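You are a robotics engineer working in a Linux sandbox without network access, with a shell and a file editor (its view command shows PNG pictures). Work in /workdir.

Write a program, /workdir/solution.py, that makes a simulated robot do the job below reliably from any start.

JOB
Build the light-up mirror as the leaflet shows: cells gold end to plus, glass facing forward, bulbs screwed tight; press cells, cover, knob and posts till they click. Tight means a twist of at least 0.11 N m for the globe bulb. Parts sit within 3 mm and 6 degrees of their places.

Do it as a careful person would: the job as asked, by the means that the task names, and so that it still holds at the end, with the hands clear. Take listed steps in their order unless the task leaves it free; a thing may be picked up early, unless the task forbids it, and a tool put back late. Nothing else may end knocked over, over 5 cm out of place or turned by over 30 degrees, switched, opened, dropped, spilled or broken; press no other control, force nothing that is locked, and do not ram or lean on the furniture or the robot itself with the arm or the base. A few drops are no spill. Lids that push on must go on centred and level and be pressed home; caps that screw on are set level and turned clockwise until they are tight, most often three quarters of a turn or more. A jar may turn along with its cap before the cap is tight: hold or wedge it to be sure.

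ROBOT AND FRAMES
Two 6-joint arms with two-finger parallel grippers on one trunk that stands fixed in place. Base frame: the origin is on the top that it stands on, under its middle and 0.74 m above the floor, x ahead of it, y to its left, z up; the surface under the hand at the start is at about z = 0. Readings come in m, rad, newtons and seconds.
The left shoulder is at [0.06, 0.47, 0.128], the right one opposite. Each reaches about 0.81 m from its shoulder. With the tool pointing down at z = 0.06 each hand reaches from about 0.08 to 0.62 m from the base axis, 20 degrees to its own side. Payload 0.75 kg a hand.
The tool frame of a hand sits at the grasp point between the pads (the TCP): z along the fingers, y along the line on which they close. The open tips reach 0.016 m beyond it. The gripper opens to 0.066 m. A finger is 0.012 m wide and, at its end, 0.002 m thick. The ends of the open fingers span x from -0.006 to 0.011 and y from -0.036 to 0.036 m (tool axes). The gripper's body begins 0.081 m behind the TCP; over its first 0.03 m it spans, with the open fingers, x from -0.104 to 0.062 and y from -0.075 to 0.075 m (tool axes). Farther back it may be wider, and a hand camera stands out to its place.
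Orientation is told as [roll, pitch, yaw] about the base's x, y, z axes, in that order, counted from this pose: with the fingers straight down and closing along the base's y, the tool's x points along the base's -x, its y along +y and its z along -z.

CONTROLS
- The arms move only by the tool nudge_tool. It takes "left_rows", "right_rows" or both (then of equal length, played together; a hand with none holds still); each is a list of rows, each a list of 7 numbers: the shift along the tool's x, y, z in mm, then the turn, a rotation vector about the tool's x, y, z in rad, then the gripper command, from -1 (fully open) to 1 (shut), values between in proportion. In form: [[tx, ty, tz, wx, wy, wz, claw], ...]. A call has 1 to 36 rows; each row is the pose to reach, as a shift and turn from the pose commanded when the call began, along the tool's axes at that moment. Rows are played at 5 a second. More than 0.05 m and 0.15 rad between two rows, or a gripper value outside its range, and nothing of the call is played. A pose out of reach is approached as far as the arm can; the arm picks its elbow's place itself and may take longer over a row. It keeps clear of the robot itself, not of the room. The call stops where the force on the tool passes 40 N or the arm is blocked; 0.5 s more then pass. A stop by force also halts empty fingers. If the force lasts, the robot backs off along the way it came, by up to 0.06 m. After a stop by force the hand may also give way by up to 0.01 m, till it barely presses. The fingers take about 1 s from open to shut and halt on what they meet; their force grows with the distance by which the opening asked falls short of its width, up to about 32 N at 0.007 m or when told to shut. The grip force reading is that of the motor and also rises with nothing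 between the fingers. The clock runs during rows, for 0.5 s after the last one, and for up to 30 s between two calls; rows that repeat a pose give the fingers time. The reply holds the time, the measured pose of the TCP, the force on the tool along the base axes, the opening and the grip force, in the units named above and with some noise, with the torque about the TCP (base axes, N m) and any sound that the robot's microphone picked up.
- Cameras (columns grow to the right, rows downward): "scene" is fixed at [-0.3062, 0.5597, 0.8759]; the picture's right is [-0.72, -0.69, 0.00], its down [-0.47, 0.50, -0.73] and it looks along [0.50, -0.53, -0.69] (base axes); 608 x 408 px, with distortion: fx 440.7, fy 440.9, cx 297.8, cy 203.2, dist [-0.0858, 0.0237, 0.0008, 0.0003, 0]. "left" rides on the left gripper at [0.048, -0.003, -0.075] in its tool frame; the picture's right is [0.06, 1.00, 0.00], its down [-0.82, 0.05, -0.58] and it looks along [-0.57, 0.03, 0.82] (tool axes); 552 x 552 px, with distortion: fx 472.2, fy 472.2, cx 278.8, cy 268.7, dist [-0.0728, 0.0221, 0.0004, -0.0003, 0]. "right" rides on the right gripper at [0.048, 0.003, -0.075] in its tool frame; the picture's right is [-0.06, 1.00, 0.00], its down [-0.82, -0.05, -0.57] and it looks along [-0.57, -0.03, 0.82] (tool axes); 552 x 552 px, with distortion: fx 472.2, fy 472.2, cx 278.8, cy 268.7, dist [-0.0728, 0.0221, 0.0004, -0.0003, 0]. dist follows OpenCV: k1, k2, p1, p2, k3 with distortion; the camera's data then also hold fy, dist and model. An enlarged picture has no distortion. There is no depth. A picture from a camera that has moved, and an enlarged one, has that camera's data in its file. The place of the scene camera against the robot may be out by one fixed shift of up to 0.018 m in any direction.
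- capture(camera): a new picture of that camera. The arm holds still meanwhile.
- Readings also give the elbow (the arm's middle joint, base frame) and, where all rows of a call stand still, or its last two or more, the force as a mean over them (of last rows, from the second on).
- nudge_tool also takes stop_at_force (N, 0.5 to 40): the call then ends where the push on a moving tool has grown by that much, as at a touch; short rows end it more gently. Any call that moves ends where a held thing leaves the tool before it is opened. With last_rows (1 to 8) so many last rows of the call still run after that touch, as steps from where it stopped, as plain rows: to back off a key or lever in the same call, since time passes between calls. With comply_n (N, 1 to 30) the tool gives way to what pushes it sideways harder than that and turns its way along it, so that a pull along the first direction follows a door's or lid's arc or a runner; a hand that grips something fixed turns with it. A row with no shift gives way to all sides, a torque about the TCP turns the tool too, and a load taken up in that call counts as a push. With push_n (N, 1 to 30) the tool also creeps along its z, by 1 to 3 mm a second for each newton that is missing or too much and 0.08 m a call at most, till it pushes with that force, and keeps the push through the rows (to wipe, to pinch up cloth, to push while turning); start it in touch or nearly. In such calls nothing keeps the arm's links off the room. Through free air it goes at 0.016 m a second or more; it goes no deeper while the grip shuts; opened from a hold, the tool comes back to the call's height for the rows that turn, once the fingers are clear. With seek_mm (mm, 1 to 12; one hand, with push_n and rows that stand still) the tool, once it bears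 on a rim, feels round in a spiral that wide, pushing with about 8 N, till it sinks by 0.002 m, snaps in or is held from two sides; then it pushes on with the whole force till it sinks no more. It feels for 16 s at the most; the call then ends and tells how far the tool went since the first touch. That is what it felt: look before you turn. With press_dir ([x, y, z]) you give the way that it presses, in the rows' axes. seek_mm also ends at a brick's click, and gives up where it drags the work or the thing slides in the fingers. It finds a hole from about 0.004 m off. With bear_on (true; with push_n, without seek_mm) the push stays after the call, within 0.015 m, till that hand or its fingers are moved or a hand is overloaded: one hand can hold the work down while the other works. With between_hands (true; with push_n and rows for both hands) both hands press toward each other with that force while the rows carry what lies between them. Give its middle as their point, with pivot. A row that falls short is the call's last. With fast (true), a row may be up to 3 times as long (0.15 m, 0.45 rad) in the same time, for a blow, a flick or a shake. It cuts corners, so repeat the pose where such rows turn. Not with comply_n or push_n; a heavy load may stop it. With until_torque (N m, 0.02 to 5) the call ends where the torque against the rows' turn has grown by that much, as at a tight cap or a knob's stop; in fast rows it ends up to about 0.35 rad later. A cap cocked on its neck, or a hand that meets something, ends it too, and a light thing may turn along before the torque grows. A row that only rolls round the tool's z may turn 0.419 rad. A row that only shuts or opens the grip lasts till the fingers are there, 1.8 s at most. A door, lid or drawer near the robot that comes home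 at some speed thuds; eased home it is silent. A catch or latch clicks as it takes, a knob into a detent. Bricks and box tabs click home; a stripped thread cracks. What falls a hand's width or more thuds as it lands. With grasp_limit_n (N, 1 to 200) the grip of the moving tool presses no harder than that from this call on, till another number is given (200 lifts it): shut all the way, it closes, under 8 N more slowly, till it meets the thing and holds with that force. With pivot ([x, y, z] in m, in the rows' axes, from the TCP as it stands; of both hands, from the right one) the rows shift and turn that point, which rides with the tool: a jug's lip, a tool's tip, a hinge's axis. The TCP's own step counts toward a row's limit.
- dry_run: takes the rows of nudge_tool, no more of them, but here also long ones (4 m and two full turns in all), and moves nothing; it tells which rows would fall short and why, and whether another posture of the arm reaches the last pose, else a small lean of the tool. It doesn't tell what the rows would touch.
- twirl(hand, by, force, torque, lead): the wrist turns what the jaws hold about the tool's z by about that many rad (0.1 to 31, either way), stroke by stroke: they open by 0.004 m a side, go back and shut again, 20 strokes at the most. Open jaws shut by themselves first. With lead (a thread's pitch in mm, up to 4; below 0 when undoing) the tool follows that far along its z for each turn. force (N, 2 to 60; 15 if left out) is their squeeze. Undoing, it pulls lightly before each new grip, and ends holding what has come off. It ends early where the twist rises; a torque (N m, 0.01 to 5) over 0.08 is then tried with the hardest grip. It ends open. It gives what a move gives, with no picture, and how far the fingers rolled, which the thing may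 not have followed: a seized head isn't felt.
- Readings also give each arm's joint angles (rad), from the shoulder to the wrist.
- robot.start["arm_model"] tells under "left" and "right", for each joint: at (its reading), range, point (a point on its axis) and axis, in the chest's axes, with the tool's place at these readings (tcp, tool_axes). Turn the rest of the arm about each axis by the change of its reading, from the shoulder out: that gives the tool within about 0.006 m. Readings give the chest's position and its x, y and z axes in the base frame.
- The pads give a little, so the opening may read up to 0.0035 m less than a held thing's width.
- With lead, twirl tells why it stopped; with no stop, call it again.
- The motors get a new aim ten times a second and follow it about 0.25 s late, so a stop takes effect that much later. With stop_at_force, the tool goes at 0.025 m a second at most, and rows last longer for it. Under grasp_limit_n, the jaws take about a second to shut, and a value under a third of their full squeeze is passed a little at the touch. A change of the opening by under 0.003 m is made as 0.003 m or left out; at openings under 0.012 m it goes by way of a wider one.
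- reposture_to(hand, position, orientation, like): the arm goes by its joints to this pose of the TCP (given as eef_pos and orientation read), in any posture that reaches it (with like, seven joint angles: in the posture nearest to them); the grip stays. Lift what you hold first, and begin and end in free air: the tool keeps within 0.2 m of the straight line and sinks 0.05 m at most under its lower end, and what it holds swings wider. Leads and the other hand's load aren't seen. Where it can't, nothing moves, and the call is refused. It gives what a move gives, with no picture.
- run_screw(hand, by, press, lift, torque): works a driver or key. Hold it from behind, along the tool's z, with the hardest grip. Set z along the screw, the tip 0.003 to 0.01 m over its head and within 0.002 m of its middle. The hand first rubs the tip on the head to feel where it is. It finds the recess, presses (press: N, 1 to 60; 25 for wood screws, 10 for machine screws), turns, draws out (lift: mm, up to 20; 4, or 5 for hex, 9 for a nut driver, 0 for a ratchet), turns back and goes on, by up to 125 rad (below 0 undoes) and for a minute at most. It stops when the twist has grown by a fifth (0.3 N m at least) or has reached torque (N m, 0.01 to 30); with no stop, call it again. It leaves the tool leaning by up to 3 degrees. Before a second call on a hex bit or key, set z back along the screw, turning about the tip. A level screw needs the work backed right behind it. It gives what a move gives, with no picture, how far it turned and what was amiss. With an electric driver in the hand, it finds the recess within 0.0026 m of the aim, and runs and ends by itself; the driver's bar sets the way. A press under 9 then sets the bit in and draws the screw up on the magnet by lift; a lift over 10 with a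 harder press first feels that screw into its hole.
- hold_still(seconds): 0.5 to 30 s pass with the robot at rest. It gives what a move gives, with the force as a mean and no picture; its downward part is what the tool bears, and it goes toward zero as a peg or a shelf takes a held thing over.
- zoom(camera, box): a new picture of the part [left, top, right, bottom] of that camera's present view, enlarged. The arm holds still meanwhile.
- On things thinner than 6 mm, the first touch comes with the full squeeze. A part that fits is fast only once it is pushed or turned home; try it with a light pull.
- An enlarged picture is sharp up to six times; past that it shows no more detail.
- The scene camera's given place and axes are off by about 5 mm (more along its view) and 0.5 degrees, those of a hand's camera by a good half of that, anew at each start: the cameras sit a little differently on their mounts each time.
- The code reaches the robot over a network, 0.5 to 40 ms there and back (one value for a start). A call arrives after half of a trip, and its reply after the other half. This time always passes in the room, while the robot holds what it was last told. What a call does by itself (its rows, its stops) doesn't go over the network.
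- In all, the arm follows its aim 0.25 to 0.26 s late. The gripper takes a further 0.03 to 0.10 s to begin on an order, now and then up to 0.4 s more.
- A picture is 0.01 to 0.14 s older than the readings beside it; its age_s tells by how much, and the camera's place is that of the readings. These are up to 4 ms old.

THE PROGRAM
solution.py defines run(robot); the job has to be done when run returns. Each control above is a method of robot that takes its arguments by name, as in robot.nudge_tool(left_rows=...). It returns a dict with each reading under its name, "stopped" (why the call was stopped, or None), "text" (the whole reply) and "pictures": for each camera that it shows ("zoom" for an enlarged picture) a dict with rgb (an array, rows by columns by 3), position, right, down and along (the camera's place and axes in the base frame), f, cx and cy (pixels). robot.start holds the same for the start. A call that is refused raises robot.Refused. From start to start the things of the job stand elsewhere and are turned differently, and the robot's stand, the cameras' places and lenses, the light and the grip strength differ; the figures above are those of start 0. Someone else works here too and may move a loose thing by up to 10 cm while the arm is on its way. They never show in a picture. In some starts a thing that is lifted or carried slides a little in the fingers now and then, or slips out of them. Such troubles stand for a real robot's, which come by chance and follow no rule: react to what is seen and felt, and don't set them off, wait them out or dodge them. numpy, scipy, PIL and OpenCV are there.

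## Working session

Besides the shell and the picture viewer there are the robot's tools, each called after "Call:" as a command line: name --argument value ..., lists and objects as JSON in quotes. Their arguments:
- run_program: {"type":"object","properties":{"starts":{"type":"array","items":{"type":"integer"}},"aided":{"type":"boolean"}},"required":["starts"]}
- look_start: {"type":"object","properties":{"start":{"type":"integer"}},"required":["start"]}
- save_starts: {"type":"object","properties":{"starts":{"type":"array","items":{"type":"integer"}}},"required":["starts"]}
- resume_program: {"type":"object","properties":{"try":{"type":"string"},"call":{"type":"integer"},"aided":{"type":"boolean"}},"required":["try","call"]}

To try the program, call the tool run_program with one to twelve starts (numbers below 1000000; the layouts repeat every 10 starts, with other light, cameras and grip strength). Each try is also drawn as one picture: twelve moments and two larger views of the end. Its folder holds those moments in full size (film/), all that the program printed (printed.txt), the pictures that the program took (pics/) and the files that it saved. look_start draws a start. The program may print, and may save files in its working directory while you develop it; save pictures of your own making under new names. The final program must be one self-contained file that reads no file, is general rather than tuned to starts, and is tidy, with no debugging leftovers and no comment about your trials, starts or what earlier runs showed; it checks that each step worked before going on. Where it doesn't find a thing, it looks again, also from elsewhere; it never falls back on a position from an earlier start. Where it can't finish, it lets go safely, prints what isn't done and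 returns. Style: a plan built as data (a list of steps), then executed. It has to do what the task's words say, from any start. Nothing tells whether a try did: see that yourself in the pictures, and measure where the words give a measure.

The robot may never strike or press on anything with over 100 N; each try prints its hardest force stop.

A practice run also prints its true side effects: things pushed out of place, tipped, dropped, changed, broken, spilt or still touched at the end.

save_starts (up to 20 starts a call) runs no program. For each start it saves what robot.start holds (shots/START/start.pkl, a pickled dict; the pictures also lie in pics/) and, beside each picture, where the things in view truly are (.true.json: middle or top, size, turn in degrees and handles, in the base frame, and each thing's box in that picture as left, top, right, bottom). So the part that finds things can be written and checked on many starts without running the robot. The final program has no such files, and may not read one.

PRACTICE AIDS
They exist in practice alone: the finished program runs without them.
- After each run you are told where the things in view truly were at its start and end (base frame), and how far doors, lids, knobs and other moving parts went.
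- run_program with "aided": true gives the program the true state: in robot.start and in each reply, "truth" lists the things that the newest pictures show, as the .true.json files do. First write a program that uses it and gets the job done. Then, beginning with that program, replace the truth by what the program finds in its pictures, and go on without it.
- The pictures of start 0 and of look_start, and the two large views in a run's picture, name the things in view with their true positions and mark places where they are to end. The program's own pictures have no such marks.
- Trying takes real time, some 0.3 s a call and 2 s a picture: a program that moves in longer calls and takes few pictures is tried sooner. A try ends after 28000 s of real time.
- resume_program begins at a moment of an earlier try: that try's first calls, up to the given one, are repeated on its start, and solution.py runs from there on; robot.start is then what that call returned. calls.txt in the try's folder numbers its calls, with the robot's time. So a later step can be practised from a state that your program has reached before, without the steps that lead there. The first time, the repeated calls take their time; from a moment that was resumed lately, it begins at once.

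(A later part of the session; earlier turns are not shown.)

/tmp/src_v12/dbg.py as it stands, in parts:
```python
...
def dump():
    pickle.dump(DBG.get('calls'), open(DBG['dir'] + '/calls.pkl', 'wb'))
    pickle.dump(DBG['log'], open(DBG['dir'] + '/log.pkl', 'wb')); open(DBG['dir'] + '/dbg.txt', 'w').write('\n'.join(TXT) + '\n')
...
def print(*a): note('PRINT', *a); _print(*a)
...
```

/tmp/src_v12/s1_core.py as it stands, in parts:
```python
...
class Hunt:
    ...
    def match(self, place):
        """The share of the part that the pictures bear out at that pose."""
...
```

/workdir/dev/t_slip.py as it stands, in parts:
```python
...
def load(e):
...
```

Call:
run_program --starts '[106,107,108,109,110,111,112,113,114,115,116,117]'

```text
start 106: the program ran to its end; ended at 2189 s after 1162 calls; force stops 0; side effects: none; picture: runs/041_start106/film.png
truly, at the start (base frame, m): mirror panel middle [0.148, 0.334, 0.066], turned 20.0 degrees; bulb rail middle [0.189, 0.217, 0.04], turned 20.0 degrees; round magnifier middle [0.168, 0.275, 0.055], turned 20.0 degrees; blue cell middle [0.168, -0.198, 0.031], turned -94.0 degrees; blue cell middle [0.162, -0.284, 0.031], turned -94.0 degrees; battery cover middle [0.093, -0.201, 0.033], turned -94.0 degrees; dimmer knob middle [0.087, -0.291, 0.031], turned -94.0 degrees; grooved post middle [0.088, 0.247, 0.084], turned -70.0 degrees; grooved post middle [0.248, 0.304, 0.084], turned -70.0 degrees; globe bulb middle [0.226, -0.205, 0.035], turned -94.0 degrees; globe bulb middle [0.22, -0.285, 0.035], turned -94.0 degrees; globe bulb middle [0.286, -0.209, 0.035], turned -94.0 degrees; globe bulb middle [0.28, -0.289, 0.035], turned -94.0 degrees; mirror leaflet middle [0.446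, 0.006, 0.133], turned -90.0 degrees; mirror plinth middle [0.176, 0.0, 0.021], turned -90.0 degrees; bulb holder middle [0.178, -0.242, 0.014], turned -94.0 degrees
truly, at the end (base frame, m): mirror panel middle [0.221, -0.002, 0.09], turned -90.0 degrees; bulb rail middle [0.221, -0.002, 0.166], turned -91.0 degrees; round magnifier middle [0.146, -0.092, 0.055], turned -90.0 degrees; battery cover middle [0.151, 0.061, 0.035], turned -90.0 degrees; dimmer knob middle [0.146, -0.031, 0.039], turned -90.0 degrees; grooved post middle [0.221, 0.099, 0.084], turned -90.0 degrees; grooved post middle [0.22, -0.101, 0.084], turned -90.0 degrees; globe bulb middle [0.222, 0.091, 0.194], turned -91.0 degrees; globe bulb middle [0.221, 0.029, 0.194], turned -90.0 degrees; globe bulb middle [0.221, -0.033, 0.194], turned -88.0 degrees; globe bulb middle [0.22, -0.095, 0.194], turned -91.0 degrees; frame holder middle [0.168, 0.277, 0.012], turned -70.0 degrees; bulb holder middle [0.182, -0.242, 0.014], turned -97.0 degrees
cell: the right arm was stopped
the mirror is built

start 107: the program ran to its end; ended at 1925 s after 1045 calls; force stops 0; side effects: none; picture: runs/041_start107/film.png
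truly, at the start (base frame, m): mirror panel middle [0.17, 0.326, 0.066], turned 4.0 degrees; bulb rail middle [0.18, 0.202, 0.04], turned 4.0 degrees; round magnifier middle [0.175, 0.264, 0.055], turned 4.0 degrees; blue cell middle [0.165, -0.209, 0.031], turned -96.0 degrees; blue cell middle [0.156, -0.295, 0.031], turned -96.0 degrees; battery cover middle [0.09, -0.21, 0.033], turned -96.0 degrees; dimmer knob middle [0.081, -0.299, 0.031], turned -96.0 degrees; grooved post middle [0.09, 0.257, 0.084], turned -86.0 degrees; grooved post middle [0.26, 0.27, 0.084], turned -86.0 degrees; globe bulb middle [0.223, -0.218, 0.035], turned -96.0 degrees; globe bulb middle [0.215, -0.298, 0.035], turned -96.0 degrees; globe bulb middle [0.283, -0.225, 0.035], turned -96.0 degrees; globe bulb middle [0.274, -0.304, 0.035], turned -96.0 degrees; bulb holder middle [0.174, -0.254, 0.014], turned -96.0 degrees; frame holder middle [0.175, 0.264, 0.012], turned -86.0 degrees
truly, at the end (base frame, m): mirror panel middle [0.221, -0.002, 0.09], turned -90.0 degrees; bulb rail middle [0.221, -0.002, 0.166], turned -90.0 degrees; round magnifier middle [0.145, -0.093, 0.055], turned -88.0 degrees; battery cover middle [0.151, 0.061, 0.035], turned -90.0 degrees; dimmer knob middle [0.146, -0.031, 0.039], turned -76.0 degrees; grooved post middle [0.221, 0.098, 0.084], turned -89.0 degrees; grooved post middle [0.22, -0.102, 0.084], turned -90.0 degrees; globe bulb middle [0.221, 0.091, 0.194], turned -88.0 degrees; globe bulb middle [0.221, 0.029, 0.194], turned -90.0 degrees; globe bulb middle [0.22, -0.033, 0.194], turned -90.0 degrees; globe bulb middle [0.22, -0.095, 0.194], turned -90.0 degrees; frame holder middle [0.174, 0.266, 0.012], turned -86.0 degrees;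 bulb holder middle [0.171, -0.257, 0.014], turned -97.0 degrees; mirror leaflet middle [0.443, 0.014, 0.133], turned -88.0 degrees
the mirror is built

start 108: the program ran to its end; ended at 1965 s after 1094 calls; force stops 0; side effects: none; picture: runs/041_start108/film.png
truly, at the start (base frame, m): mirror panel middle [0.183, 0.333, 0.066], turned -2.0 degrees; bulb rail middle [0.178, 0.209, 0.04], turned -2.0 degrees; round magnifier middle [0.18, 0.271, 0.055], turned -2.0 degrees; blue cell middle [0.163, -0.231, 0.031], turned -89.0 degrees; blue cell middle [0.165, -0.317, 0.031], turned -89.0 degrees; battery cover middle [0.089, -0.24, 0.033], turned -89.0 degrees; dimmer knob middle [0.091, -0.33, 0.031], turned -89.0 degrees; grooved post middle [0.095, 0.274, 0.084], turned -92.0 degrees; grooved post middle [0.265, 0.268, 0.084], turned -92.0 degrees; globe bulb middle [0.222, -0.232, 0.035], turned -89.0 degrees; globe bulb middle [0.224, -0.312, 0.035], turned -89.0 degrees; globe bulb middle [0.282, -0.231, 0.035], turned -89.0 degrees; globe bulb middle [0.284, -0.311, 0.035], turned -89.0 degrees; bulb holder middle [0.178, -0.273, 0.014], turned -89.0 degrees; frame holder middle [0.18, 0.271, 0.012], turned -92.0 degrees
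truly, at the end (base frame, m): mirror panel middle [0.221, -0.002, 0.09], turned -90.0 degrees; bulb rail middle [0.221, -0.001, 0.166], turned -91.0 degrees; round magnifier middle [0.145, -0.092, 0.055], turned -90.0 degrees; battery cover middle [0.151, 0.061, 0.035], turned -90.0 degrees; dimmer knob middle [0.146, -0.031, 0.039], turned -91.0 degrees; grooved post middle [0.221, 0.099, 0.084], turned -90.0 degrees; grooved post middle [0.22, -0.101, 0.084], turned -90.0 degrees; globe bulb middle [0.222, 0.092, 0.194], turned -91.0 degrees; globe bulb middle [0.221, 0.03, 0.194], turned -90.0 degrees; globe bulb middle [0.22, -0.032, 0.194], turned -90.0 degrees; globe bulb middle [0.22, -0.094, 0.194], turned -90.0 degrees; bulb holder middle [0.175, -0.276, 0.014], turned -89.0 degrees; frame holder middle [0.18, 0.273, 0.012], turned -92.0 degrees; mirror leaflet middle [0.436, 0.007, 0.133], turned -91.0 degrees
the mirror is built

start 109: the program ran to its end; ended at 1868 s after 1053 calls; force stops 0; side effects: none; picture: runs/041_start109/film.png
truly, at the start (base frame, m): mirror panel middle [0.158, 0.306, 0.066], turned -7.0 degrees; bulb rail middle [0.143, 0.183, 0.04], turned -7.0 degrees; round magnifier middle [0.151, 0.244, 0.055], turned -7.0 degrees; blue cell middle [0.168, -0.224, 0.031], turned -90.0 degrees; blue cell middle [0.168, -0.31, 0.031], turned -90.0 degrees; battery cover middle [0.094, -0.231, 0.033], turned -90.0 degrees; dimmer knob middle [0.093, -0.321, 0.031], turned -90.0 degrees; grooved post middle [0.066, 0.254, 0.084], turned -97.0 degrees; grooved post middle [0.235, 0.234, 0.084], turned -97.0 degrees; globe bulb middle [0.227, -0.227, 0.035], turned -90.0 degrees; globe bulb middle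 [0.226, -0.307, 0.035], turned -90.0 degrees; globe bulb middle [0.287, -0.228, 0.035], turned -90.0 degrees; globe bulb middle [0.286, -0.308, 0.035], turned -90.0 degrees; bulb holder middle [0.181, -0.267, 0.014], turned -90.0 degrees; frame holder middle [0.151, 0.244, 0.012], turned -97.0 degrees
truly, at the end (base frame, m): mirror panel middle [0.22, -0.001, 0.09], turned -90.0 degrees; bulb rail middle [0.221, -0.001, 0.166], turned -90.0 degrees; round magnifier middle [0.145, -0.092, 0.055], turned -91.0 degrees; battery cover middle [0.151, 0.062, 0.035], turned -90.0 degrees; dimmer knob middle [0.146, -0.03, 0.039], turned -90.0 degrees; grooved post middle [0.221, 0.1, 0.084], turned -90.0 degrees; grooved post middle [0.221, -0.1, 0.084], turned -90.0 degrees; globe bulb middle [0.222, 0.092, 0.194], turned -91.0 degrees; globe bulb middle [0.221, 0.03, 0.194], turned -89.0 degrees; globe bulb middle [0.221, -0.032, 0.194], turned -90.0 degrees; globe bulb middle [0.22, -0.094, 0.194], turned -90.0 degrees; bulb holder middle [0.179, -0.27, 0.014], turned -91.0 degrees; frame holder middle [0.151, 0.246, 0.012], turned -97.0 degrees; mirror leaflet middle [0.434, 0.005, 0.133], turned -90.0 degrees
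the mirror is built

start 110: the program ran to its end; ended at 1872 s after 1067 calls; force stops 0; side effects: none; picture: runs/041_start110/film.png
truly, at the start (base frame, m): mirror panel middle [0.176, 0.325, 0.066], turned -6.0 degrees; bulb rail middle [0.163, 0.202, 0.04], turned -6.0 degrees; round magnifier middle [0.17, 0.264, 0.055], turned -6.0 degrees; blue cell middle [0.153, -0.197, 0.031], turned -90.0 degrees; blue cell middle [0.153, -0.283, 0.031], turned -90.0 degrees; battery cover middle [0.079, -0.205, 0.033], turned -90.0 degrees; dimmer knob middle [0.079, -0.295, 0.031], turned -90.0 degrees; grooved post middle [0.085, 0.272, 0.084], turned -96.0 degrees; grooved post middle [0.254, 0.255, 0.084], turned -96.0 degrees; globe bulb middle [0.212, -0.2, 0.035], turned -90.0 degrees; globe bulb middle [0.212, -0.28, 0.035], turned -90.0 degrees; globe bulb middle [0.272, -0.2, 0.035], turned -90.0 degrees; globe bulb middle [0.272, -0.28, 0.035], turned -90.0 degrees; bulb holder middle [0.167, -0.24, 0.014], turned -90.0 degrees; frame holder middle [0.17, 0.264, 0.012], turned -96.0 degrees; mirror leaflet middle [0.434, 0.016, 0.133], turned -93.0 degrees
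truly, at the end (base frame, m): mirror panel middle [0.221, -0.002, 0.09], turned -90.0 degrees; bulb rail middle [0.221, -0.002, 0.166], turned -91.0 degrees; round magnifier middle [0.146, -0.093, 0.055], turned -90.0 degrees; battery cover middle [0.151, 0.061, 0.035], turned -90.0 degrees; dimmer knob middle [0.146, -0.031, 0.039], turned -90.0 degrees; grooved post middle [0.221, 0.099, 0.084], turned -90.0 degrees; grooved post middle [0.22, -0.101, 0.084], turned -91.0 degrees; globe bulb middle [0.222, 0.091, 0.194], turned -91.0 degrees; globe bulb middle [0.221, 0.029, 0.194], turned -89.0 degrees; globe bulb middle [0.221, -0.033, 0.194], turned -90.0 degrees; globe bulb middle [0.22, -0.095, 0.194], turned -91.0 degrees; frame holder middle [0.169, 0.265, 0.012], turned -96.0 degrees; bulb holder middle [0.164, -0.245, 0.014], turned -91.0 degrees; mirror leaflet middle [0.434, 0.016, 0.133], turned -93.0 degrees
the mirror is built

start 111: the program ran to its end; ended at 2015 s after 1164 calls; force stops 0; side effects: none; picture: runs/041_start111/film.png
truly, at the start (base frame, m): mirror panel middle [0.161, 0.341, 0.066], turned 13.0 degrees; bulb rail middle [0.189, 0.22, 0.04], turned 13.0 degrees; round magnifier middle [0.175, 0.28, 0.055], turned 13.0 degrees; blue cell middle [0.158, -0.219, 0.031], turned -92.0 degrees; blue cell middle [0.154, -0.305, 0.031], turned -92.0 degrees; battery cover middle [0.083, -0.223, 0.033], turned -92.0 degrees; dimmer knob middle [0.079, -0.313, 0.031], turned -92.0 degrees; grooved post middle [0.092, 0.261, 0.084], turned -77.0 degrees; grooved post middle [0.258, 0.299, 0.084], turned -77.0 degrees; globe bulb middle [0.216, -0.224, 0.035], turned -92.0 degrees; globe bulb middle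 [0.213, -0.304, 0.035], turned -92.0 degrees; globe bulb middle [0.276, -0.227, 0.035], turned -92.0 degrees; globe bulb middle [0.273, -0.307, 0.035], turned -92.0 degrees; frame holder middle [0.175, 0.28, 0.012], turned -77.0 degrees; bulb holder middle [0.169, -0.262, 0.014], turned -92.0 degrees; mirror leaflet middle [0.445, 0.005, 0.133], turned -90.0 degrees
truly, at the end (base frame, m): mirror panel middle [0.221, 0.0, 0.09], turned -90.0 degrees; bulb rail middle [0.221, -0.001, 0.166], turned -90.0 degrees; round magnifier middle [0.146, -0.092, 0.055], turned -90.0 degrees; battery cover middle [0.151, 0.062, 0.035], turned -90.0 degrees; dimmer knob middle [0.146, -0.03, 0.039], turned -90.0 degrees; grooved post middle [0.222, 0.1, 0.084], turned -90.0 degrees; grooved post middle [0.221, -0.1, 0.084], turned -90.0 degrees; globe bulb middle [0.222, 0.092, 0.194], turned -91.0 degrees; globe bulb middle [0.222, 0.03, 0.194], turned -90.0 degrees; globe bulb middle [0.221, -0.032, 0.194], turned -90.0 degrees; globe bulb middle [0.221, -0.094, 0.194], turned -90.0 degrees; frame holder middle [0.175, 0.281, 0.012], turned -77.0 degrees; bulb holder middle [0.166, -0.266, 0.014], turned -93.0 degrees
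the mirror is built

start 112: the program ran to its end; ended at 1881 s after 1058 calls; force stops 0; side effects: none; picture: runs/041_start112/film.png
truly, at the start (base frame, m): mirror panel middle [0.184, 0.314, 0.066], turned -6.0 degrees; bulb rail middle [0.171, 0.19, 0.04], turned -6.0 degrees; round magnifier middle [0.177, 0.252, 0.055], turned -6.0 degrees; blue cell middle [0.166, -0.229, 0.031], turned -90.0 degrees; blue cell middle [0.165, -0.315, 0.031], turned -90.0 degrees; battery cover middle [0.091, -0.237, 0.033], turned -90.0 degrees; dimmer knob middle [0.091, -0.327, 0.031], turned -90.0 degrees; grooved post middle [0.093, 0.261, 0.084], turned -96.0 degrees; grooved post middle [0.262, 0.243, 0.084], turned -96.0 degrees; globe bulb middle [0.224, -0.232, 0.035], turned -90.0 degrees; globe bulb middle [0.224, -0.312, 0.035], turned -90.0 degrees; globe bulb middle [0.284, -0.233, 0.035], turned -90.0 degrees; globe bulb middle [0.284, -0.313, 0.035], turned -90.0 degrees; frame holder middle [0.177, 0.252, 0.012], turned -96.0 degrees; bulb holder middle [0.179, -0.272, 0.014], turned -90.0 degrees
truly, at the end (base frame, m): mirror panel middle [0.22, -0.003, 0.09], turned -91.0 degrees; bulb rail middle [0.221, -0.003, 0.166], turned -91.0 degrees; round magnifier middle [0.145, -0.094, 0.055], turned -90.0 degrees; battery cover middle [0.151, 0.06, 0.035], turned -91.0 degrees; dimmer knob middle [0.145, -0.032, 0.039], turned -105.0 degrees; grooved post middle [0.222, 0.098, 0.084], turned -91.0 degrees; grooved post middle [0.22, -0.102, 0.084], turned -91.0 degrees; globe bulb middle [0.222, 0.09, 0.194], turned -91.0 degrees; globe bulb middle [0.221, 0.028, 0.194], turned -91.0 degrees; globe bulb middle [0.22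, -0.034, 0.194], turned -91.0 degrees; globe bulb middle [0.219, -0.096, 0.194], turned -91.0 degrees; bulb holder middle [0.176, -0.275, 0.014], turned -91.0 degrees; frame holder middle [0.177, 0.253, 0.012], turned -96.0 degrees
the mirror is built

start 113: the program ran to its end; ended at 1871 s after 1058 calls; force stops 0; side effects: none; picture: runs/041_start113/film.png
truly, at the start (base frame, m): mirror panel middle [0.147, 0.311, 0.066], turned 2.0 degrees; bulb rail middle [0.15, 0.187, 0.04], turned 2.0 degrees; round magnifier middle [0.149, 0.249, 0.055], turned 2.0 degrees; blue cell middle [0.163, -0.211, 0.031], turned -96.0 degrees; blue cell middle [0.154, -0.297, 0.031], turned -96.0 degrees; battery cover middle [0.088, -0.212, 0.033], turned -96.0 degrees; dimmer knob middle [0.079, -0.301, 0.031], turned -96.0 degrees; grooved post middle [0.064, 0.246, 0.084], turned -88.0 degrees; grooved post middle [0.234, 0.251, 0.084], turned -88.0 degrees; globe bulb middle [0.221, -0.22, 0.035], turned -96.0 degrees; globe bulb middle [0.212, -0.3, 0.035], turned -96.0 degrees; globe bulb middle [0.28, -0.226, 0.035], turned -96.0 degrees; globe bulb middle [0.272, -0.306, 0.035], turned -96.0 degrees; mirror leaflet middle [0.442, -0.003, 0.133], turned -90.0 degrees; mirror plinth middle [0.176, 0.0, 0.021], turned -90.0 degrees; bulb holder middle [0.172, -0.255, 0.014], turned -96.0 degrees
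truly, at the end (base frame, m): mirror panel middle [0.22, -0.003, 0.09], turned -90.0 degrees; bulb rail middle [0.221, -0.002, 0.166], turned -90.0 degrees; round magnifier middle [0.145, -0.094, 0.055], turned -92.0 degrees; battery cover middle [0.151, 0.061, 0.035], turned -90.0 degrees; dimmer knob middle [0.146, -0.031, 0.039], turned -90.0 degrees; grooved post middle [0.221, 0.098, 0.084], turned -90.0 degrees; grooved post middle [0.22, -0.102, 0.084], turned -90.0 degrees; globe bulb middle [0.222, 0.091, 0.194], turned -91.0 degrees; globe bulb middle [0.221, 0.029, 0.194], turned -90.0 degrees; globe bulb middle [0.221, -0.033, 0.194], turned -89.0 degrees; globe bulb middle [0.22, -0.095, 0.194], turned -90.0 degrees; bulb holder middle [0.169, -0.258, 0.014], turned -96.0 degrees; frame holder middle [0.148, 0.25, 0.012], turned -88.0 degrees
the mirror is built

start 114: the program ran to its end; ended at 1950 s after 1056 calls; force stops 0; side effects: none; picture: runs/041_start114/film.png
truly, at the start (base frame, m): mirror panel middle [0.146, 0.301, 0.066], turned -4.0 degrees; bulb rail middle [0.137, 0.177, 0.04], turned -4.0 degrees; round magnifier middle [0.141, 0.239, 0.055], turned -4.0 degrees; blue cell middle [0.169, -0.218, 0.031], turned -95.0 degrees; blue cell middle [0.162, -0.303, 0.031], turned -95.0 degrees; battery cover middle [0.094, -0.219, 0.033], turned -95.0 degrees; dimmer knob middle [0.087, -0.309, 0.031], turned -95.0 degrees; grooved post middle [0.057, 0.245, 0.084], turned -94.0 degrees; grooved post middle [0.226, 0.233, 0.084], turned -94.0 degrees; globe bulb middle [0.227, -0.225, 0.035], turned -95.0 degrees; globe bulb middle [0.22, -0.305, 0.035], turned -95.0 degrees; globe bulb middle [0.287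, -0.23, 0.035], turned -95.0 degrees; globe bulb middle [0.28, -0.31, 0.035], turned -95.0 degrees; bulb holder middle [0.179, -0.262, 0.014], turned -95.0 degrees; frame holder middle [0.141, 0.239, 0.012], turned -94.0 degrees
truly, at the end (base frame, m): mirror panel middle [0.221, -0.003, 0.09], turned -90.0 degrees; bulb rail middle [0.22, -0.002, 0.166], turned -90.0 degrees; round magnifier middle [0.145, -0.094, 0.055], turned -90.0 degrees; battery cover middle [0.15, 0.06, 0.035], turned -90.0 degrees; dimmer knob middle [0.145, -0.032, 0.039], turned -137.0 degrees; grooved post middle [0.22, 0.098, 0.084], turned -90.0 degrees; grooved post middle [0.22, -0.102, 0.084], turned -90.0 degrees; globe bulb middle [0.221, 0.091, 0.194], turned -91.0 degrees; globe bulb middle [0.221, 0.029, 0.194], turned -90.0 degrees; globe bulb middle [0.22, -0.033, 0.194], turned -90.0 degrees; globe bulb middle [0.22, -0.095, 0.194], turned -90.0 degrees; bulb holder middle [0.175, -0.265, 0.014], turned -96.0 degrees; frame holder middle [0.141, 0.24, 0.012], turned -94.0 degrees
knob: it is not as it was
the mirror is built

start 115: the program ran to its end; ended at 1900 s after 1073 calls; force stops 0; side effects: none; picture: runs/041_start115/film.png
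truly, at the start (base frame, m): mirror panel middle [0.155, 0.338, 0.066], turned 16.0 degrees; bulb rail middle [0.189, 0.219, 0.04], turned 16.0 degrees; round magnifier middle [0.172, 0.278, 0.055], turned 16.0 degrees; blue cell middle [0.16, -0.224, 0.031], turned -86.0 degrees; blue cell middle [0.166, -0.31, 0.031], turned -86.0 degrees; battery cover middle [0.086, -0.238, 0.033], turned -86.0 degrees; dimmer knob middle [0.093, -0.327, 0.031], turned -86.0 degrees; grooved post middle [0.09, 0.255, 0.084], turned -74.0 degrees; grooved post middle [0.254, 0.302, 0.084], turned -74.0 degrees; globe bulb middle [0.219, -0.222, 0.035], turned -86.0 degrees; globe bulb middle [0.225, -0.302, 0.035], turned -86.0 degrees; globe bulb middle [0.278, -0.218, 0.035], turned -86.0 degrees; globe bulb middle [0.284, -0.298, 0.035], turned -86.0 degrees; bulb holder middle [0.177, -0.266, 0.014], turned -86.0 degrees; frame holder middle [0.172, 0.278, 0.012], turned -74.0 degrees; mirror leaflet middle [0.439, -0.005, 0.133], turned -90.0 degrees
truly, at the end (base frame, m): mirror panel middle [0.22, -0.001, 0.09], turned -90.0 degrees; bulb rail middle [0.221, -0.001, 0.166], turned -90.0 degrees; round magnifier middle [0.145, -0.092, 0.055], turned -90.0 degrees; battery cover middle [0.151, 0.062, 0.035], turned -90.0 degrees; dimmer knob middle [0.146, -0.03, 0.039], turned -89.0 degrees; grooved post middle [0.221, 0.1, 0.084], turned -90.0 degrees; grooved post middle [0.221, -0.1, 0.084], turned -90.0 degrees; globe bulb middle [0.222, 0.092, 0.194], turned -91.0 degrees; globe bulb middle [0.221, 0.03, 0.194], turned -90.0 degrees; globe bulb middle [0.221, -0.032, 0.194], turned -148.0 degrees; globe bulb middle [0.22, -0.094, 0.194], turned -90.0 degrees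; bulb holder middle [0.172, -0.271, 0.014], turned -87.0 degrees; frame holder middle [0.172, 0.279, 0.012], turned -74.0 degrees
the mirror is built

start 116: the program ran to its end; ended at 1918 s after 1066 calls; force stops 0; side effects: none; picture: runs/041_start116/film.png
truly, at the start (base frame, m): mirror panel middle [0.147, 0.334, 0.066], turned 20.0 degrees; bulb rail middle [0.189, 0.217, 0.04], turned 20.0 degrees; round magnifier middle [0.168, 0.275, 0.055], turned 20.0 degrees; blue cell middle [0.168, -0.198, 0.031], turned -94.0 degrees; blue cell middle [0.162, -0.284, 0.031], turned -94.0 degrees; battery cover middle [0.093, -0.201, 0.033], turned -94.0 degrees; dimmer knob middle [0.087, -0.29, 0.031], turned -94.0 degrees; grooved post middle [0.088, 0.247, 0.084], turned -70.0 degrees; grooved post middle [0.248, 0.304, 0.084], turned -70.0 degrees; globe bulb middle [0.226, -0.205, 0.035], turned -94.0 degrees; globe bulb middle [0.221, -0.285, 0.035], turned -94.0 degrees; globe bulb middle [0.286, -0.209, 0.035], turned -94.0 degrees; globe bulb middle [0.28, -0.289, 0.035], turned -94.0 degrees; frame holder middle [0.168, 0.275, 0.012], turned -70.0 degrees; bulb holder middle [0.179, -0.242, 0.014], turned -94.0 degrees
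truly, at the end (base frame, m): mirror panel middle [0.22, -0.002, 0.09], turned -90.0 degrees; bulb rail middle [0.221, -0.002, 0.166], turned -90.0 degrees; round magnifier middle [0.15, -0.092, 0.034], turned -74.0 degrees; battery cover middle [0.151, 0.061, 0.035], turned -90.0 degrees; dimmer knob middle [0.146, -0.031, 0.039], turned -91.0 degrees; grooved post middle [0.221, 0.099, 0.084], turned -90.0 degrees; grooved post middle [0.221, -0.101, 0.084], turned -90.0 degrees; globe bulb middle [0.222, 0.091, 0.194], turned -91.0 degrees; globe bulb middle [0.221, 0.029, 0.194], turned -90.0 degrees; globe bulb middle [0.221, -0.033, 0.194], turned -90.0 degrees; globe bulb middle [0.221, -0.095, 0.194], turned -88.0 degrees; frame holder middle [0.167, 0.278, 0.012], turned -70.0 degrees; bulb holder middle [0.173, -0.246, 0.014], turned -95.0 degrees
the mirror is built

start 117: the program ran to its end; ended at 2077 s after 1136 calls; force stops 0; side effects: none; picture: runs/041_start117/film.png
truly, at the start (base frame, m): mirror panel middle [0.17, 0.326, 0.066], turned 4.0 degrees; bulb rail middle [0.18, 0.202, 0.04], turned 4.0 degrees; round magnifier middle [0.175, 0.264, 0.055], turned 4.0 degrees; blue cell middle [0.165, -0.21, 0.031], turned -96.0 degrees; blue cell middle [0.156, -0.295, 0.031], turned -96.0 degrees; battery cover middle [0.09, -0.21, 0.033], turned -96.0 degrees; dimmer knob middle [0.081, -0.299, 0.031], turned -96.0 degrees; grooved post middle [0.09, 0.257, 0.084], turned -86.0 degrees; grooved post middle [0.26, 0.27, 0.084], turned -86.0 degrees; globe bulb middle [0.223, -0.219, 0.035], turned -96.0 degrees; globe bulb middle [0.215, -0.298, 0.035], turned -96.0 degrees; globe bulb middle [0.282, -0.225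, 0.035], turned -96.0 degrees; globe bulb middle [0.274, -0.304, 0.035], turned -96.0 degrees; bulb holder middle [0.174, -0.254, 0.014], turned -96.0 degrees; frame holder middle [0.175, 0.264, 0.012], turned -86.0 degrees
truly, at the end (base frame, m): mirror panel middle [0.221, -0.002, 0.09], turned -90.0 degrees; bulb rail middle [0.221, -0.001, 0.166], turned -90.0 degrees; round magnifier middle [0.146, -0.093, 0.055], turned -91.0 degrees; battery cover middle [0.151, 0.061, 0.035], turned -90.0 degrees; dimmer knob middle [0.146, -0.031, 0.039], turned -129.0 degrees; grooved post middle [0.221, 0.099, 0.084], turned -90.0 degrees; grooved post middle [0.22, -0.101, 0.084], turned -90.0 degrees; globe bulb middle [0.222, 0.092, 0.194], turned -91.0 degrees; globe bulb middle [0.221, 0.03, 0.194], turned -90.0 degrees; globe bulb middle [0.221, -0.032, 0.194], turned -90.0 degrees; globe bulb middle [0.22, -0.094, 0.194], turned -90.0 degrees; frame holder middle [0.174, 0.266, 0.012], turned -86.0 degrees; bulb holder middle [0.171, -0.256, 0.014], turned -97.0 degrees; mirror leaflet middle [0.443, 0.013, 0.133], turned -88.0 degrees
knob: it is not as it was
the mirror is built
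```

View /workdir/runs/041_start116/film.png

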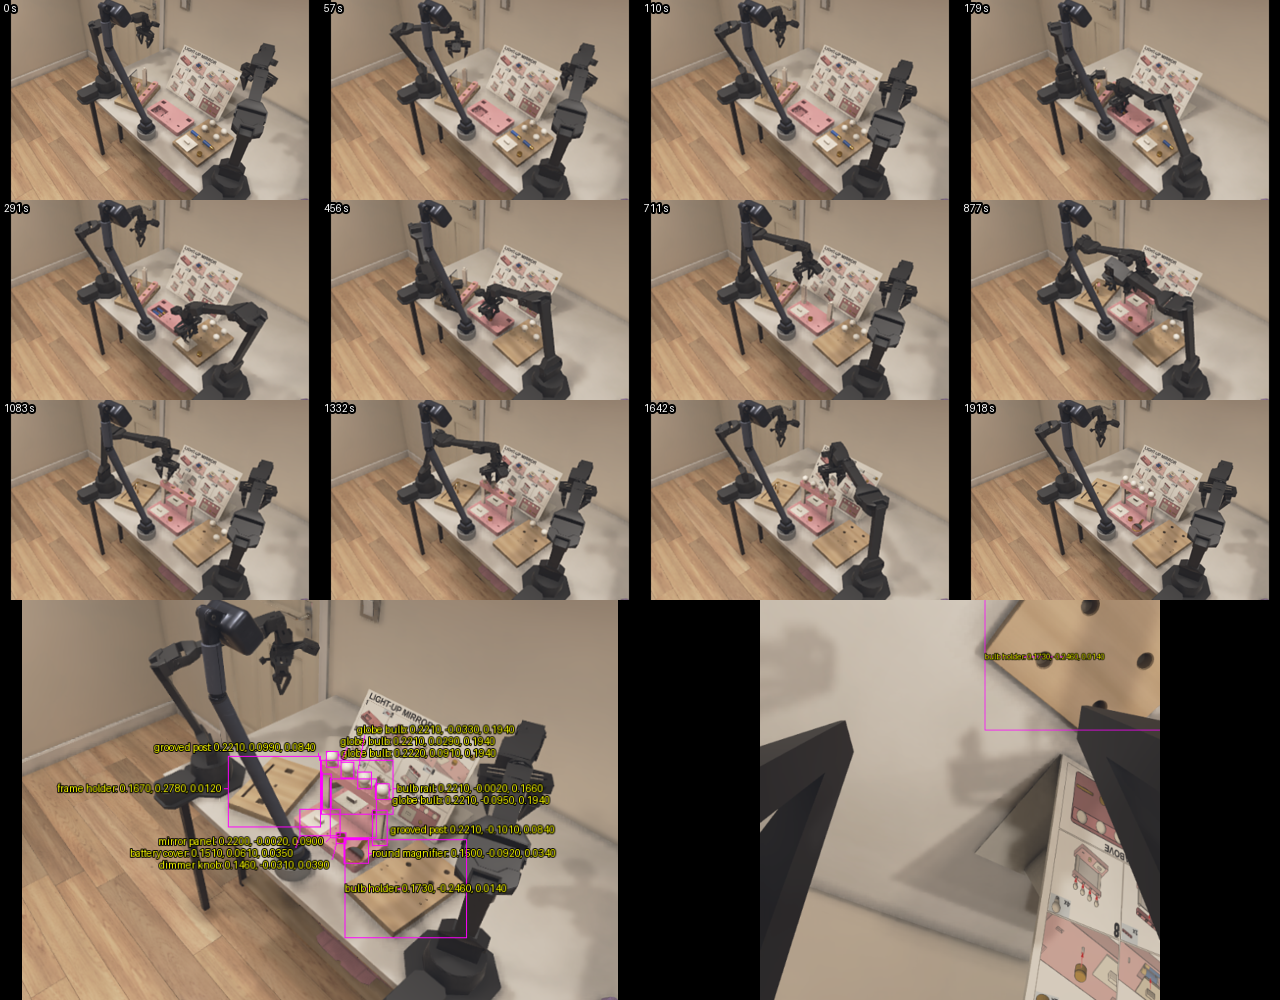

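```bash
cd /workdir; ls runs/041_start116 runs/041_start116/pics | tail -40; tail -45 runs/041_start116/calls.txt | cut -c1-220; cat /tmp/mont2.py
```

```text
870_zoom.json
870_zoom.png
872_zoom.json
872_zoom.png
877_zoom.json
877_zoom.png
881_zoom.json
881_zoom.png
940_zoom.json
940_zoom.png
945_zoom.json
945_zoom.png
949_zoom.json
949_zoom.png
955_zoom.json
955_zoom.png
958_zoom.json
958_zoom.png
960_zoom.json
960_zoom.png
964_zoom.json
964_zoom.png
965_zoom.json
965_zoom.png
969_zoom.json
969_zoom.png
971_zoom.json
971_zoom.png
975_zoom.json
975_zoom.png
980_zoom.json
980_zoom.png
985_zoom.json
985_zoom.png
986_zoom.json
986_zoom.png
991_zoom.json
991_zoom.png
998_zoom.json
998_zoom.png
1022 1836.9 s nudge_tool
1023 1844.9 s nudge_tool
1024 1846.1 s nudge_tool
1025 1847.1 s hold_still
1026 1847.1 s zoom
1027 1848.8 s zoom
1028 1852.8 s nudge_tool
1029 1856.4 s nudge_tool
1030 1859.9 s nudge_tool
1031 1861.0 s hold_still
1032 1862.0 s hold_still
1033 1862.0 s zoom
1034 1863.5 s nudge_tool
1035 1864.6 s nudge_tool
1036 1866.3 s nudge_tool
1037 1867.4 s nudge_tool
1038 1868.3 s nudge_tool
1039 1869.4 s hold_still
1040 1869.4 s zoom
1041 1872.2 s nudge_tool
1042 1879.4 s nudge_tool
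1043 1880.5 s hold_still
1044 1880.5 s zoom
1045 1883.6 s hold_still
1046 1884.6 s hold_still
1047 1884.6 s zoom
1048 1888.8 s nudge_tool
1049 1889.8 s hold_still
1050 1889.8 s zoom
1051 1891.6 s nudge_tool
1052 1892.7 s nudge_tool
1053 1893.9 s nudge_tool
1054 1895.0 s nudge_tool
1055 1896.2 s nudge_tool
1056 1897.1 s nudge_tool
1057 1898.1 s hold_still
1058 1898.2 s zoom
1059 1901.2 s nudge_tool
1060 1904.5 s nudge_tool
1061 1905.5 s nudge_tool
1062 1906.5 s hold_still
1063 1906.5 s zoom
1064 1907.1 s zoom
1065 1914.0 s nudge_tool
1066 1918.2 s nudge_tool
import sys,glob,cv2,numpy as np,re
run,lo,hi=sys.argv[1],int(sys.argv[2]),int(sys.argv[3]); size=int(sys.argv[4]) if len(sys.argv)>4 else 300
fs=[f for _,f in sorted([(int(re.search(r'pics/(\d+)_',f).group(1)),f) for f in glob.glob(f'runs/{run}/pics/*zoom.png')])]
calls=[int(l.split()[0]) for l in open(f'runs/{run}/calls.txt') if l.split()[3]=='zoom']
assert len(fs)==len(calls),(len(fs),len(calls))
ims=[]
for n,f in zip(calls,fs):
    if lo<=n<=hi:
        im=cv2.imread(f); im=cv2.resize(im[::-1,::-1] if im.shape[0]==im.shape[1] else im,(size,size),interpolation=cv2.INTER_AREA).copy(); cv2.putText(im,str(n),(4,16),0,0.6,(0,255,255),2); ims.append(im)
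c=max(1,1500//size)
while len(ims)%c: ims.append(ims[0]*0)
cv2.imwrite('m1.png',np.vstack([np.hstack(ims[i:i+c]) for i in range(0,len(ims),c)]))
```

```bash
cd /workdir && python /tmp/mont2.py 041_start116 990 1066 375; ls runs/041_start116/pics | sort -n | tail -30 | tr '\n' ' '
```

```text
1075_zoom.json 1075_zoom.png 1080_zoom.json 1080_zoom.png 1082_zoom.json 1082_zoom.png 1085_zoom.json 1085_zoom.png 1087_zoom.json 1087_zoom.png 1092_zoom.json 1092_zoom.png 1093_zoom.json 1093_zoom.png 1099_zoom.json 1099_zoom.png 1106_zoom.json 1106_zoom.png 1110_zoom.json 1110_zoom.png 1113_zoom.json 1113_zoom.png 1116_zoom.json 1116_zoom.png 1124_zoom.json 1124_zoom.png 1129_zoom.json 1129_zoom.png 1130_zoom.json 1130_zoom.png 
```

View /workdir/m1.png

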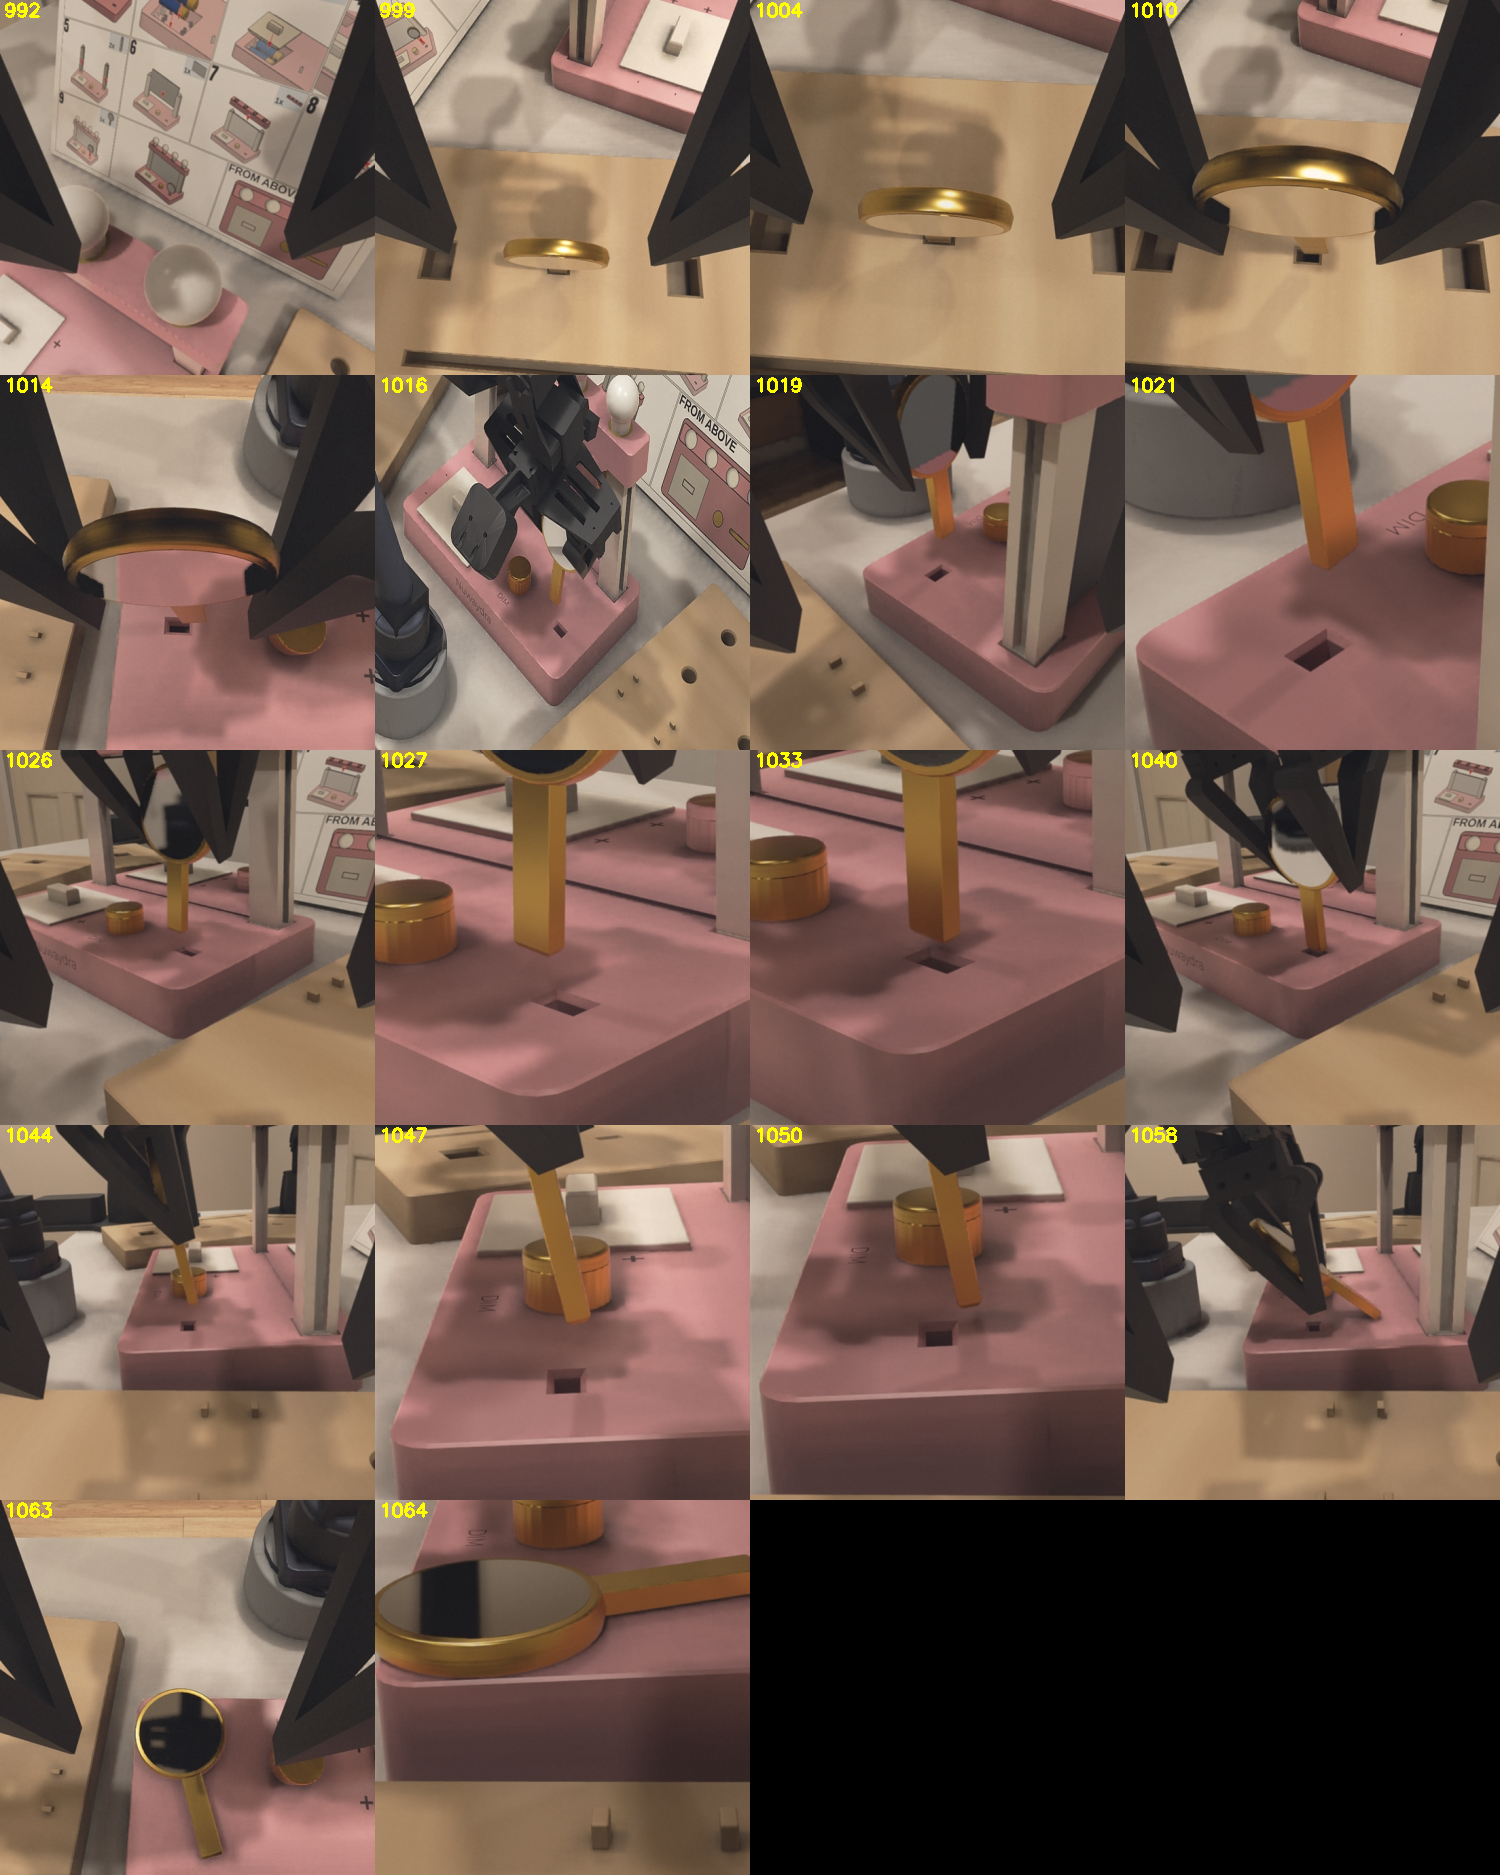

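```bash
cd /workdir && cat > dev/t_conf.py <<'E'
# quality of the held part in the pictures before hover / lowered / left notes
import pickle,glob,re,sys,collections,numpy as np
S=collections.defaultdict(list)
for d in sorted(glob.glob('runs/03[12379]_*')+glob.glob('runs/040_*')) if len(sys.argv)<2 else sorted(sum([glob.glob(f'runs/{a}*') for a in sys.argv[1:]],[])):
    try: L={e['n']:e for e in pickle.load(open(d+'/log.pkl','rb'))}
    except Exception: continue
    pics=[];name=None;idx=None
    for l in open(d+'/dbg.txt'):
        if l.startswith('=='): name=l.split()[2]; pics=[]; idx=None
        m=re.match(r'  #(\d+) ',l)
        if m and int(m.group(1)) in L:
            e=L[int(m.group(1))]
            for i,t in enumerate(e['things']):
                if t[3] in('left','right'): idx=i
            if not e['what']: pics.append(e)
            continue
        w=l.split()[0] if l.split() else ''
        if w in('hover','lowered','left') and idx is not None:
            out=[]
            for e in (pics[-1:] if w=='lowered' else pics):
                shown=[t for t in e['things']]
                # texts are in the order of sights; match by name rank among things with a sight
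                same=[x for x in re.findall(r'([a-z ]+):(\d+)/([\d.]+)/([\d.]+)(!?)',e['text']) if x[0].strip()==name[:6]]
                out.append((e['n'],e['cam'],[(int(x[1]),float(x[2]),float(x[3])) for x in same]))
            S[w,name].append((d[5:],out))
        if w in('hover','lowered','left','steady','down','press','held'): pics=pics if w=='held' else []
pickle.dump(dict(S),open('/tmp/conf.pkl','wb'))
for (w,name),R in sorted(S.items()):
    if name not in('cover','knob','mirror','rail','magnifier'): continue
    best=[];worst=[]
    for run,out in R:
        q=[(x[1],x[0],x[2]) for n,c,same in out for x in same if x[0]>40]
        best.append(max(q)[0] if q else -1); worst.append((min(q) if q else (-1,0,0),run,out[0][0] if out else 0))
    print(w,name,len(R),'best',np.percentile(best,[0,5,25,50]).round(2),'worst',np.percentile([x[0][0] for x in worst],[0,5,25,50]).round(2),sorted(worst)[:3])
E
python dev/t_conf.py; grep -n -A14 "def magnifier_shape" src/s2_kit.py
```

```text
hover cover 32 best [-1.   -1.    0.64  0.74] worst [-1.   -1.    0.64  0.74] [((-1, 0, 0), '031_start63', 45), ((-1, 0, 0), '032_start73', 41), ((-1, 0, 0), '033_start73', 51)]
hover knob 39 best [0.86 0.87 0.93 0.96] worst [0.86 0.87 0.93 0.96] [((0.86, 318, 0.15), '031_start62', 64), ((0.87, 350, 0.25), '033_start73', 64), ((0.87, 490, 0.51), '031_start66', 64)]
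hover magnifier 34 best [0.92 0.93 0.97 0.98] worst [0.92 0.93 0.97 0.98] [((0.92, 783, 1.0), '031_start64', 204), ((0.92, 1106, 0.29), '033_start72', 392), ((0.93, 1094, 0.67), '033_start74', 238)]
hover mirror 38 best [0.47 0.99 1.   1.  ] worst [0.09 0.88 0.98 1.  ] [((0.09, 374, 1.0), '033_start74', 147), ((0.8, 868, 1.0), '040_start57', 54), ((0.9, 926, 1.0), '032_start81', 105)]
hover rail 42 best [0.15 0.84 0.89 0.94] worst [0.15 0.69 0.78 0.84] [((0.15, 751, 1.0), '031_start66', 121), ((0.67, 558, 1.0), '032_start74', 119), ((0.69, 508, 1.0), '031_start64', 124)]
left cover 31 best [0.91 0.94 0.96 0.98] worst [0.66 0.68 0.72 0.82] [((0.66, 1756, 0.73), '032_start76', 60), ((0.68, 2054, 1.0), '031_start66', 53), ((0.68, 2065, 1.0), '031_start61', 50)]
left knob 39 best [0.9  0.9  0.94 0.96] worst [0.79 0.81 0.84 0.86] [((0.79, 550, 0.65), '037_start54', 31), ((0.81, 594, 0.63), '031_start64', 70), ((0.81, 611, 0.53), '032_start79', 68)]
left magnifier 27 best [0.88 0.89 0.92 0.93] worst [0.7  0.75 0.8  0.87] [((0.7, 460, 0.44), '032_start78', 204), ((0.74, 464, 0.53), '031_start66', 203), ((0.76, 467, 0.46), '032_start74', 203)]
left mirror 34 best [0.86 0.9  0.97 1.  ] worst [0.06 0.11 0.84 0.92] [((0.06, 321, 1.0), '032_start70', 124), ((0.11, 146, 1.0), '032_start77', 105), ((0.11, 206, 1.0), '040_start53', 72)]
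left rail 34 best [0.91 0.93 0.96 0.98] worst [0.71 0.73 0.76 0.79] [((0.71, 706, 1.0), '031_start67', 127), ((0.72, 2269, 0.94), '032_start79', 141), ((0.73, 575, 1.0), '032_start81', 125)]
lowered cover 25 best [-1.   -1.    0.67  0.72] worst [-1.   -1.    0.67  0.72] [((-1, 0, 0), '031_start63', 46), ((-1, 0, 0), '032_start73', 42), ((-1, 0, 0), '033_start73', 52)]
lowered knob 37 best [0.77 0.79 0.88 0.93] worst [0.77 0.79 0.88 0.93] [((0.77, 112, 0.23), '033_start70', 78), ((0.79, 133, 0.24), '032_start80', 69), ((0.79, 199, 0.45), '032_start70', 82)]
lowered magnifier 31 best [0.67 0.77 0.82 0.86] worst [0.67 0.77 0.82 0.86] [((0.67, 315, 0.08), '032_start70', 218), ((0.76, 248, 0.02), '031_start64', 205), ((0.78, 287, 0.08), '033_start77', 420)]
lowered mirror 37 best [0.36 0.48 0.77 0.84] worst [0.36 0.48 0.77 0.84] [((0.36, 420, 0.99), '040_start53', 70), ((0.44, 587, 1.0), '040_start98', 82), ((0.49, 402, 0.98), '040_start50', 63)]
lowered rail 37 best [0.43 0.63 0.75 0.8 ] worst [0.43 0.63 0.75 0.8 ] [((0.43, 1044, 0.88), '031_start66', 123), ((0.61, 1009, 1.0), '032_start71', 121), ((0.64, 1057, 1.0), '040_start53', 89)]
129:def magnifier_shape(centre=70.2, radius=27.3, half=4.2, glass=24.7, stem_x=2.8, stem_y=5.9):
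130-    s = Shape(1.5, ((0, 90, 0), (0, -90, 0)))
131-    s.cylinder((-half, 0, centre), (half, 0, centre), radius)
132-    for x in (half, -half):
133-        s.ring((x * 0.9, 0, centre), radius - 0.2, X)
134-    s.ring((-half, 0, centre), glass, X)
135-    s.block((-stem_x, -stem_y, 0), (stem_x, stem_y, centre - radius + 1))
136-    for angle in np.arange(16) * 22.5 * DEG:
137-        s.paint("gold", 0, 28.2 * np.cos(angle), centre + 28.2 * np.sin(angle))
138-    s.paint("gold", half + 0.3, (-14, 0, 14), centre + np.array([-14, 0, 14]))
139-    return s
140-
141-
142-def finger_shape(opening):
143-    """The edges of a hand's fingers that its own camera sees, in the tool frame."""
```

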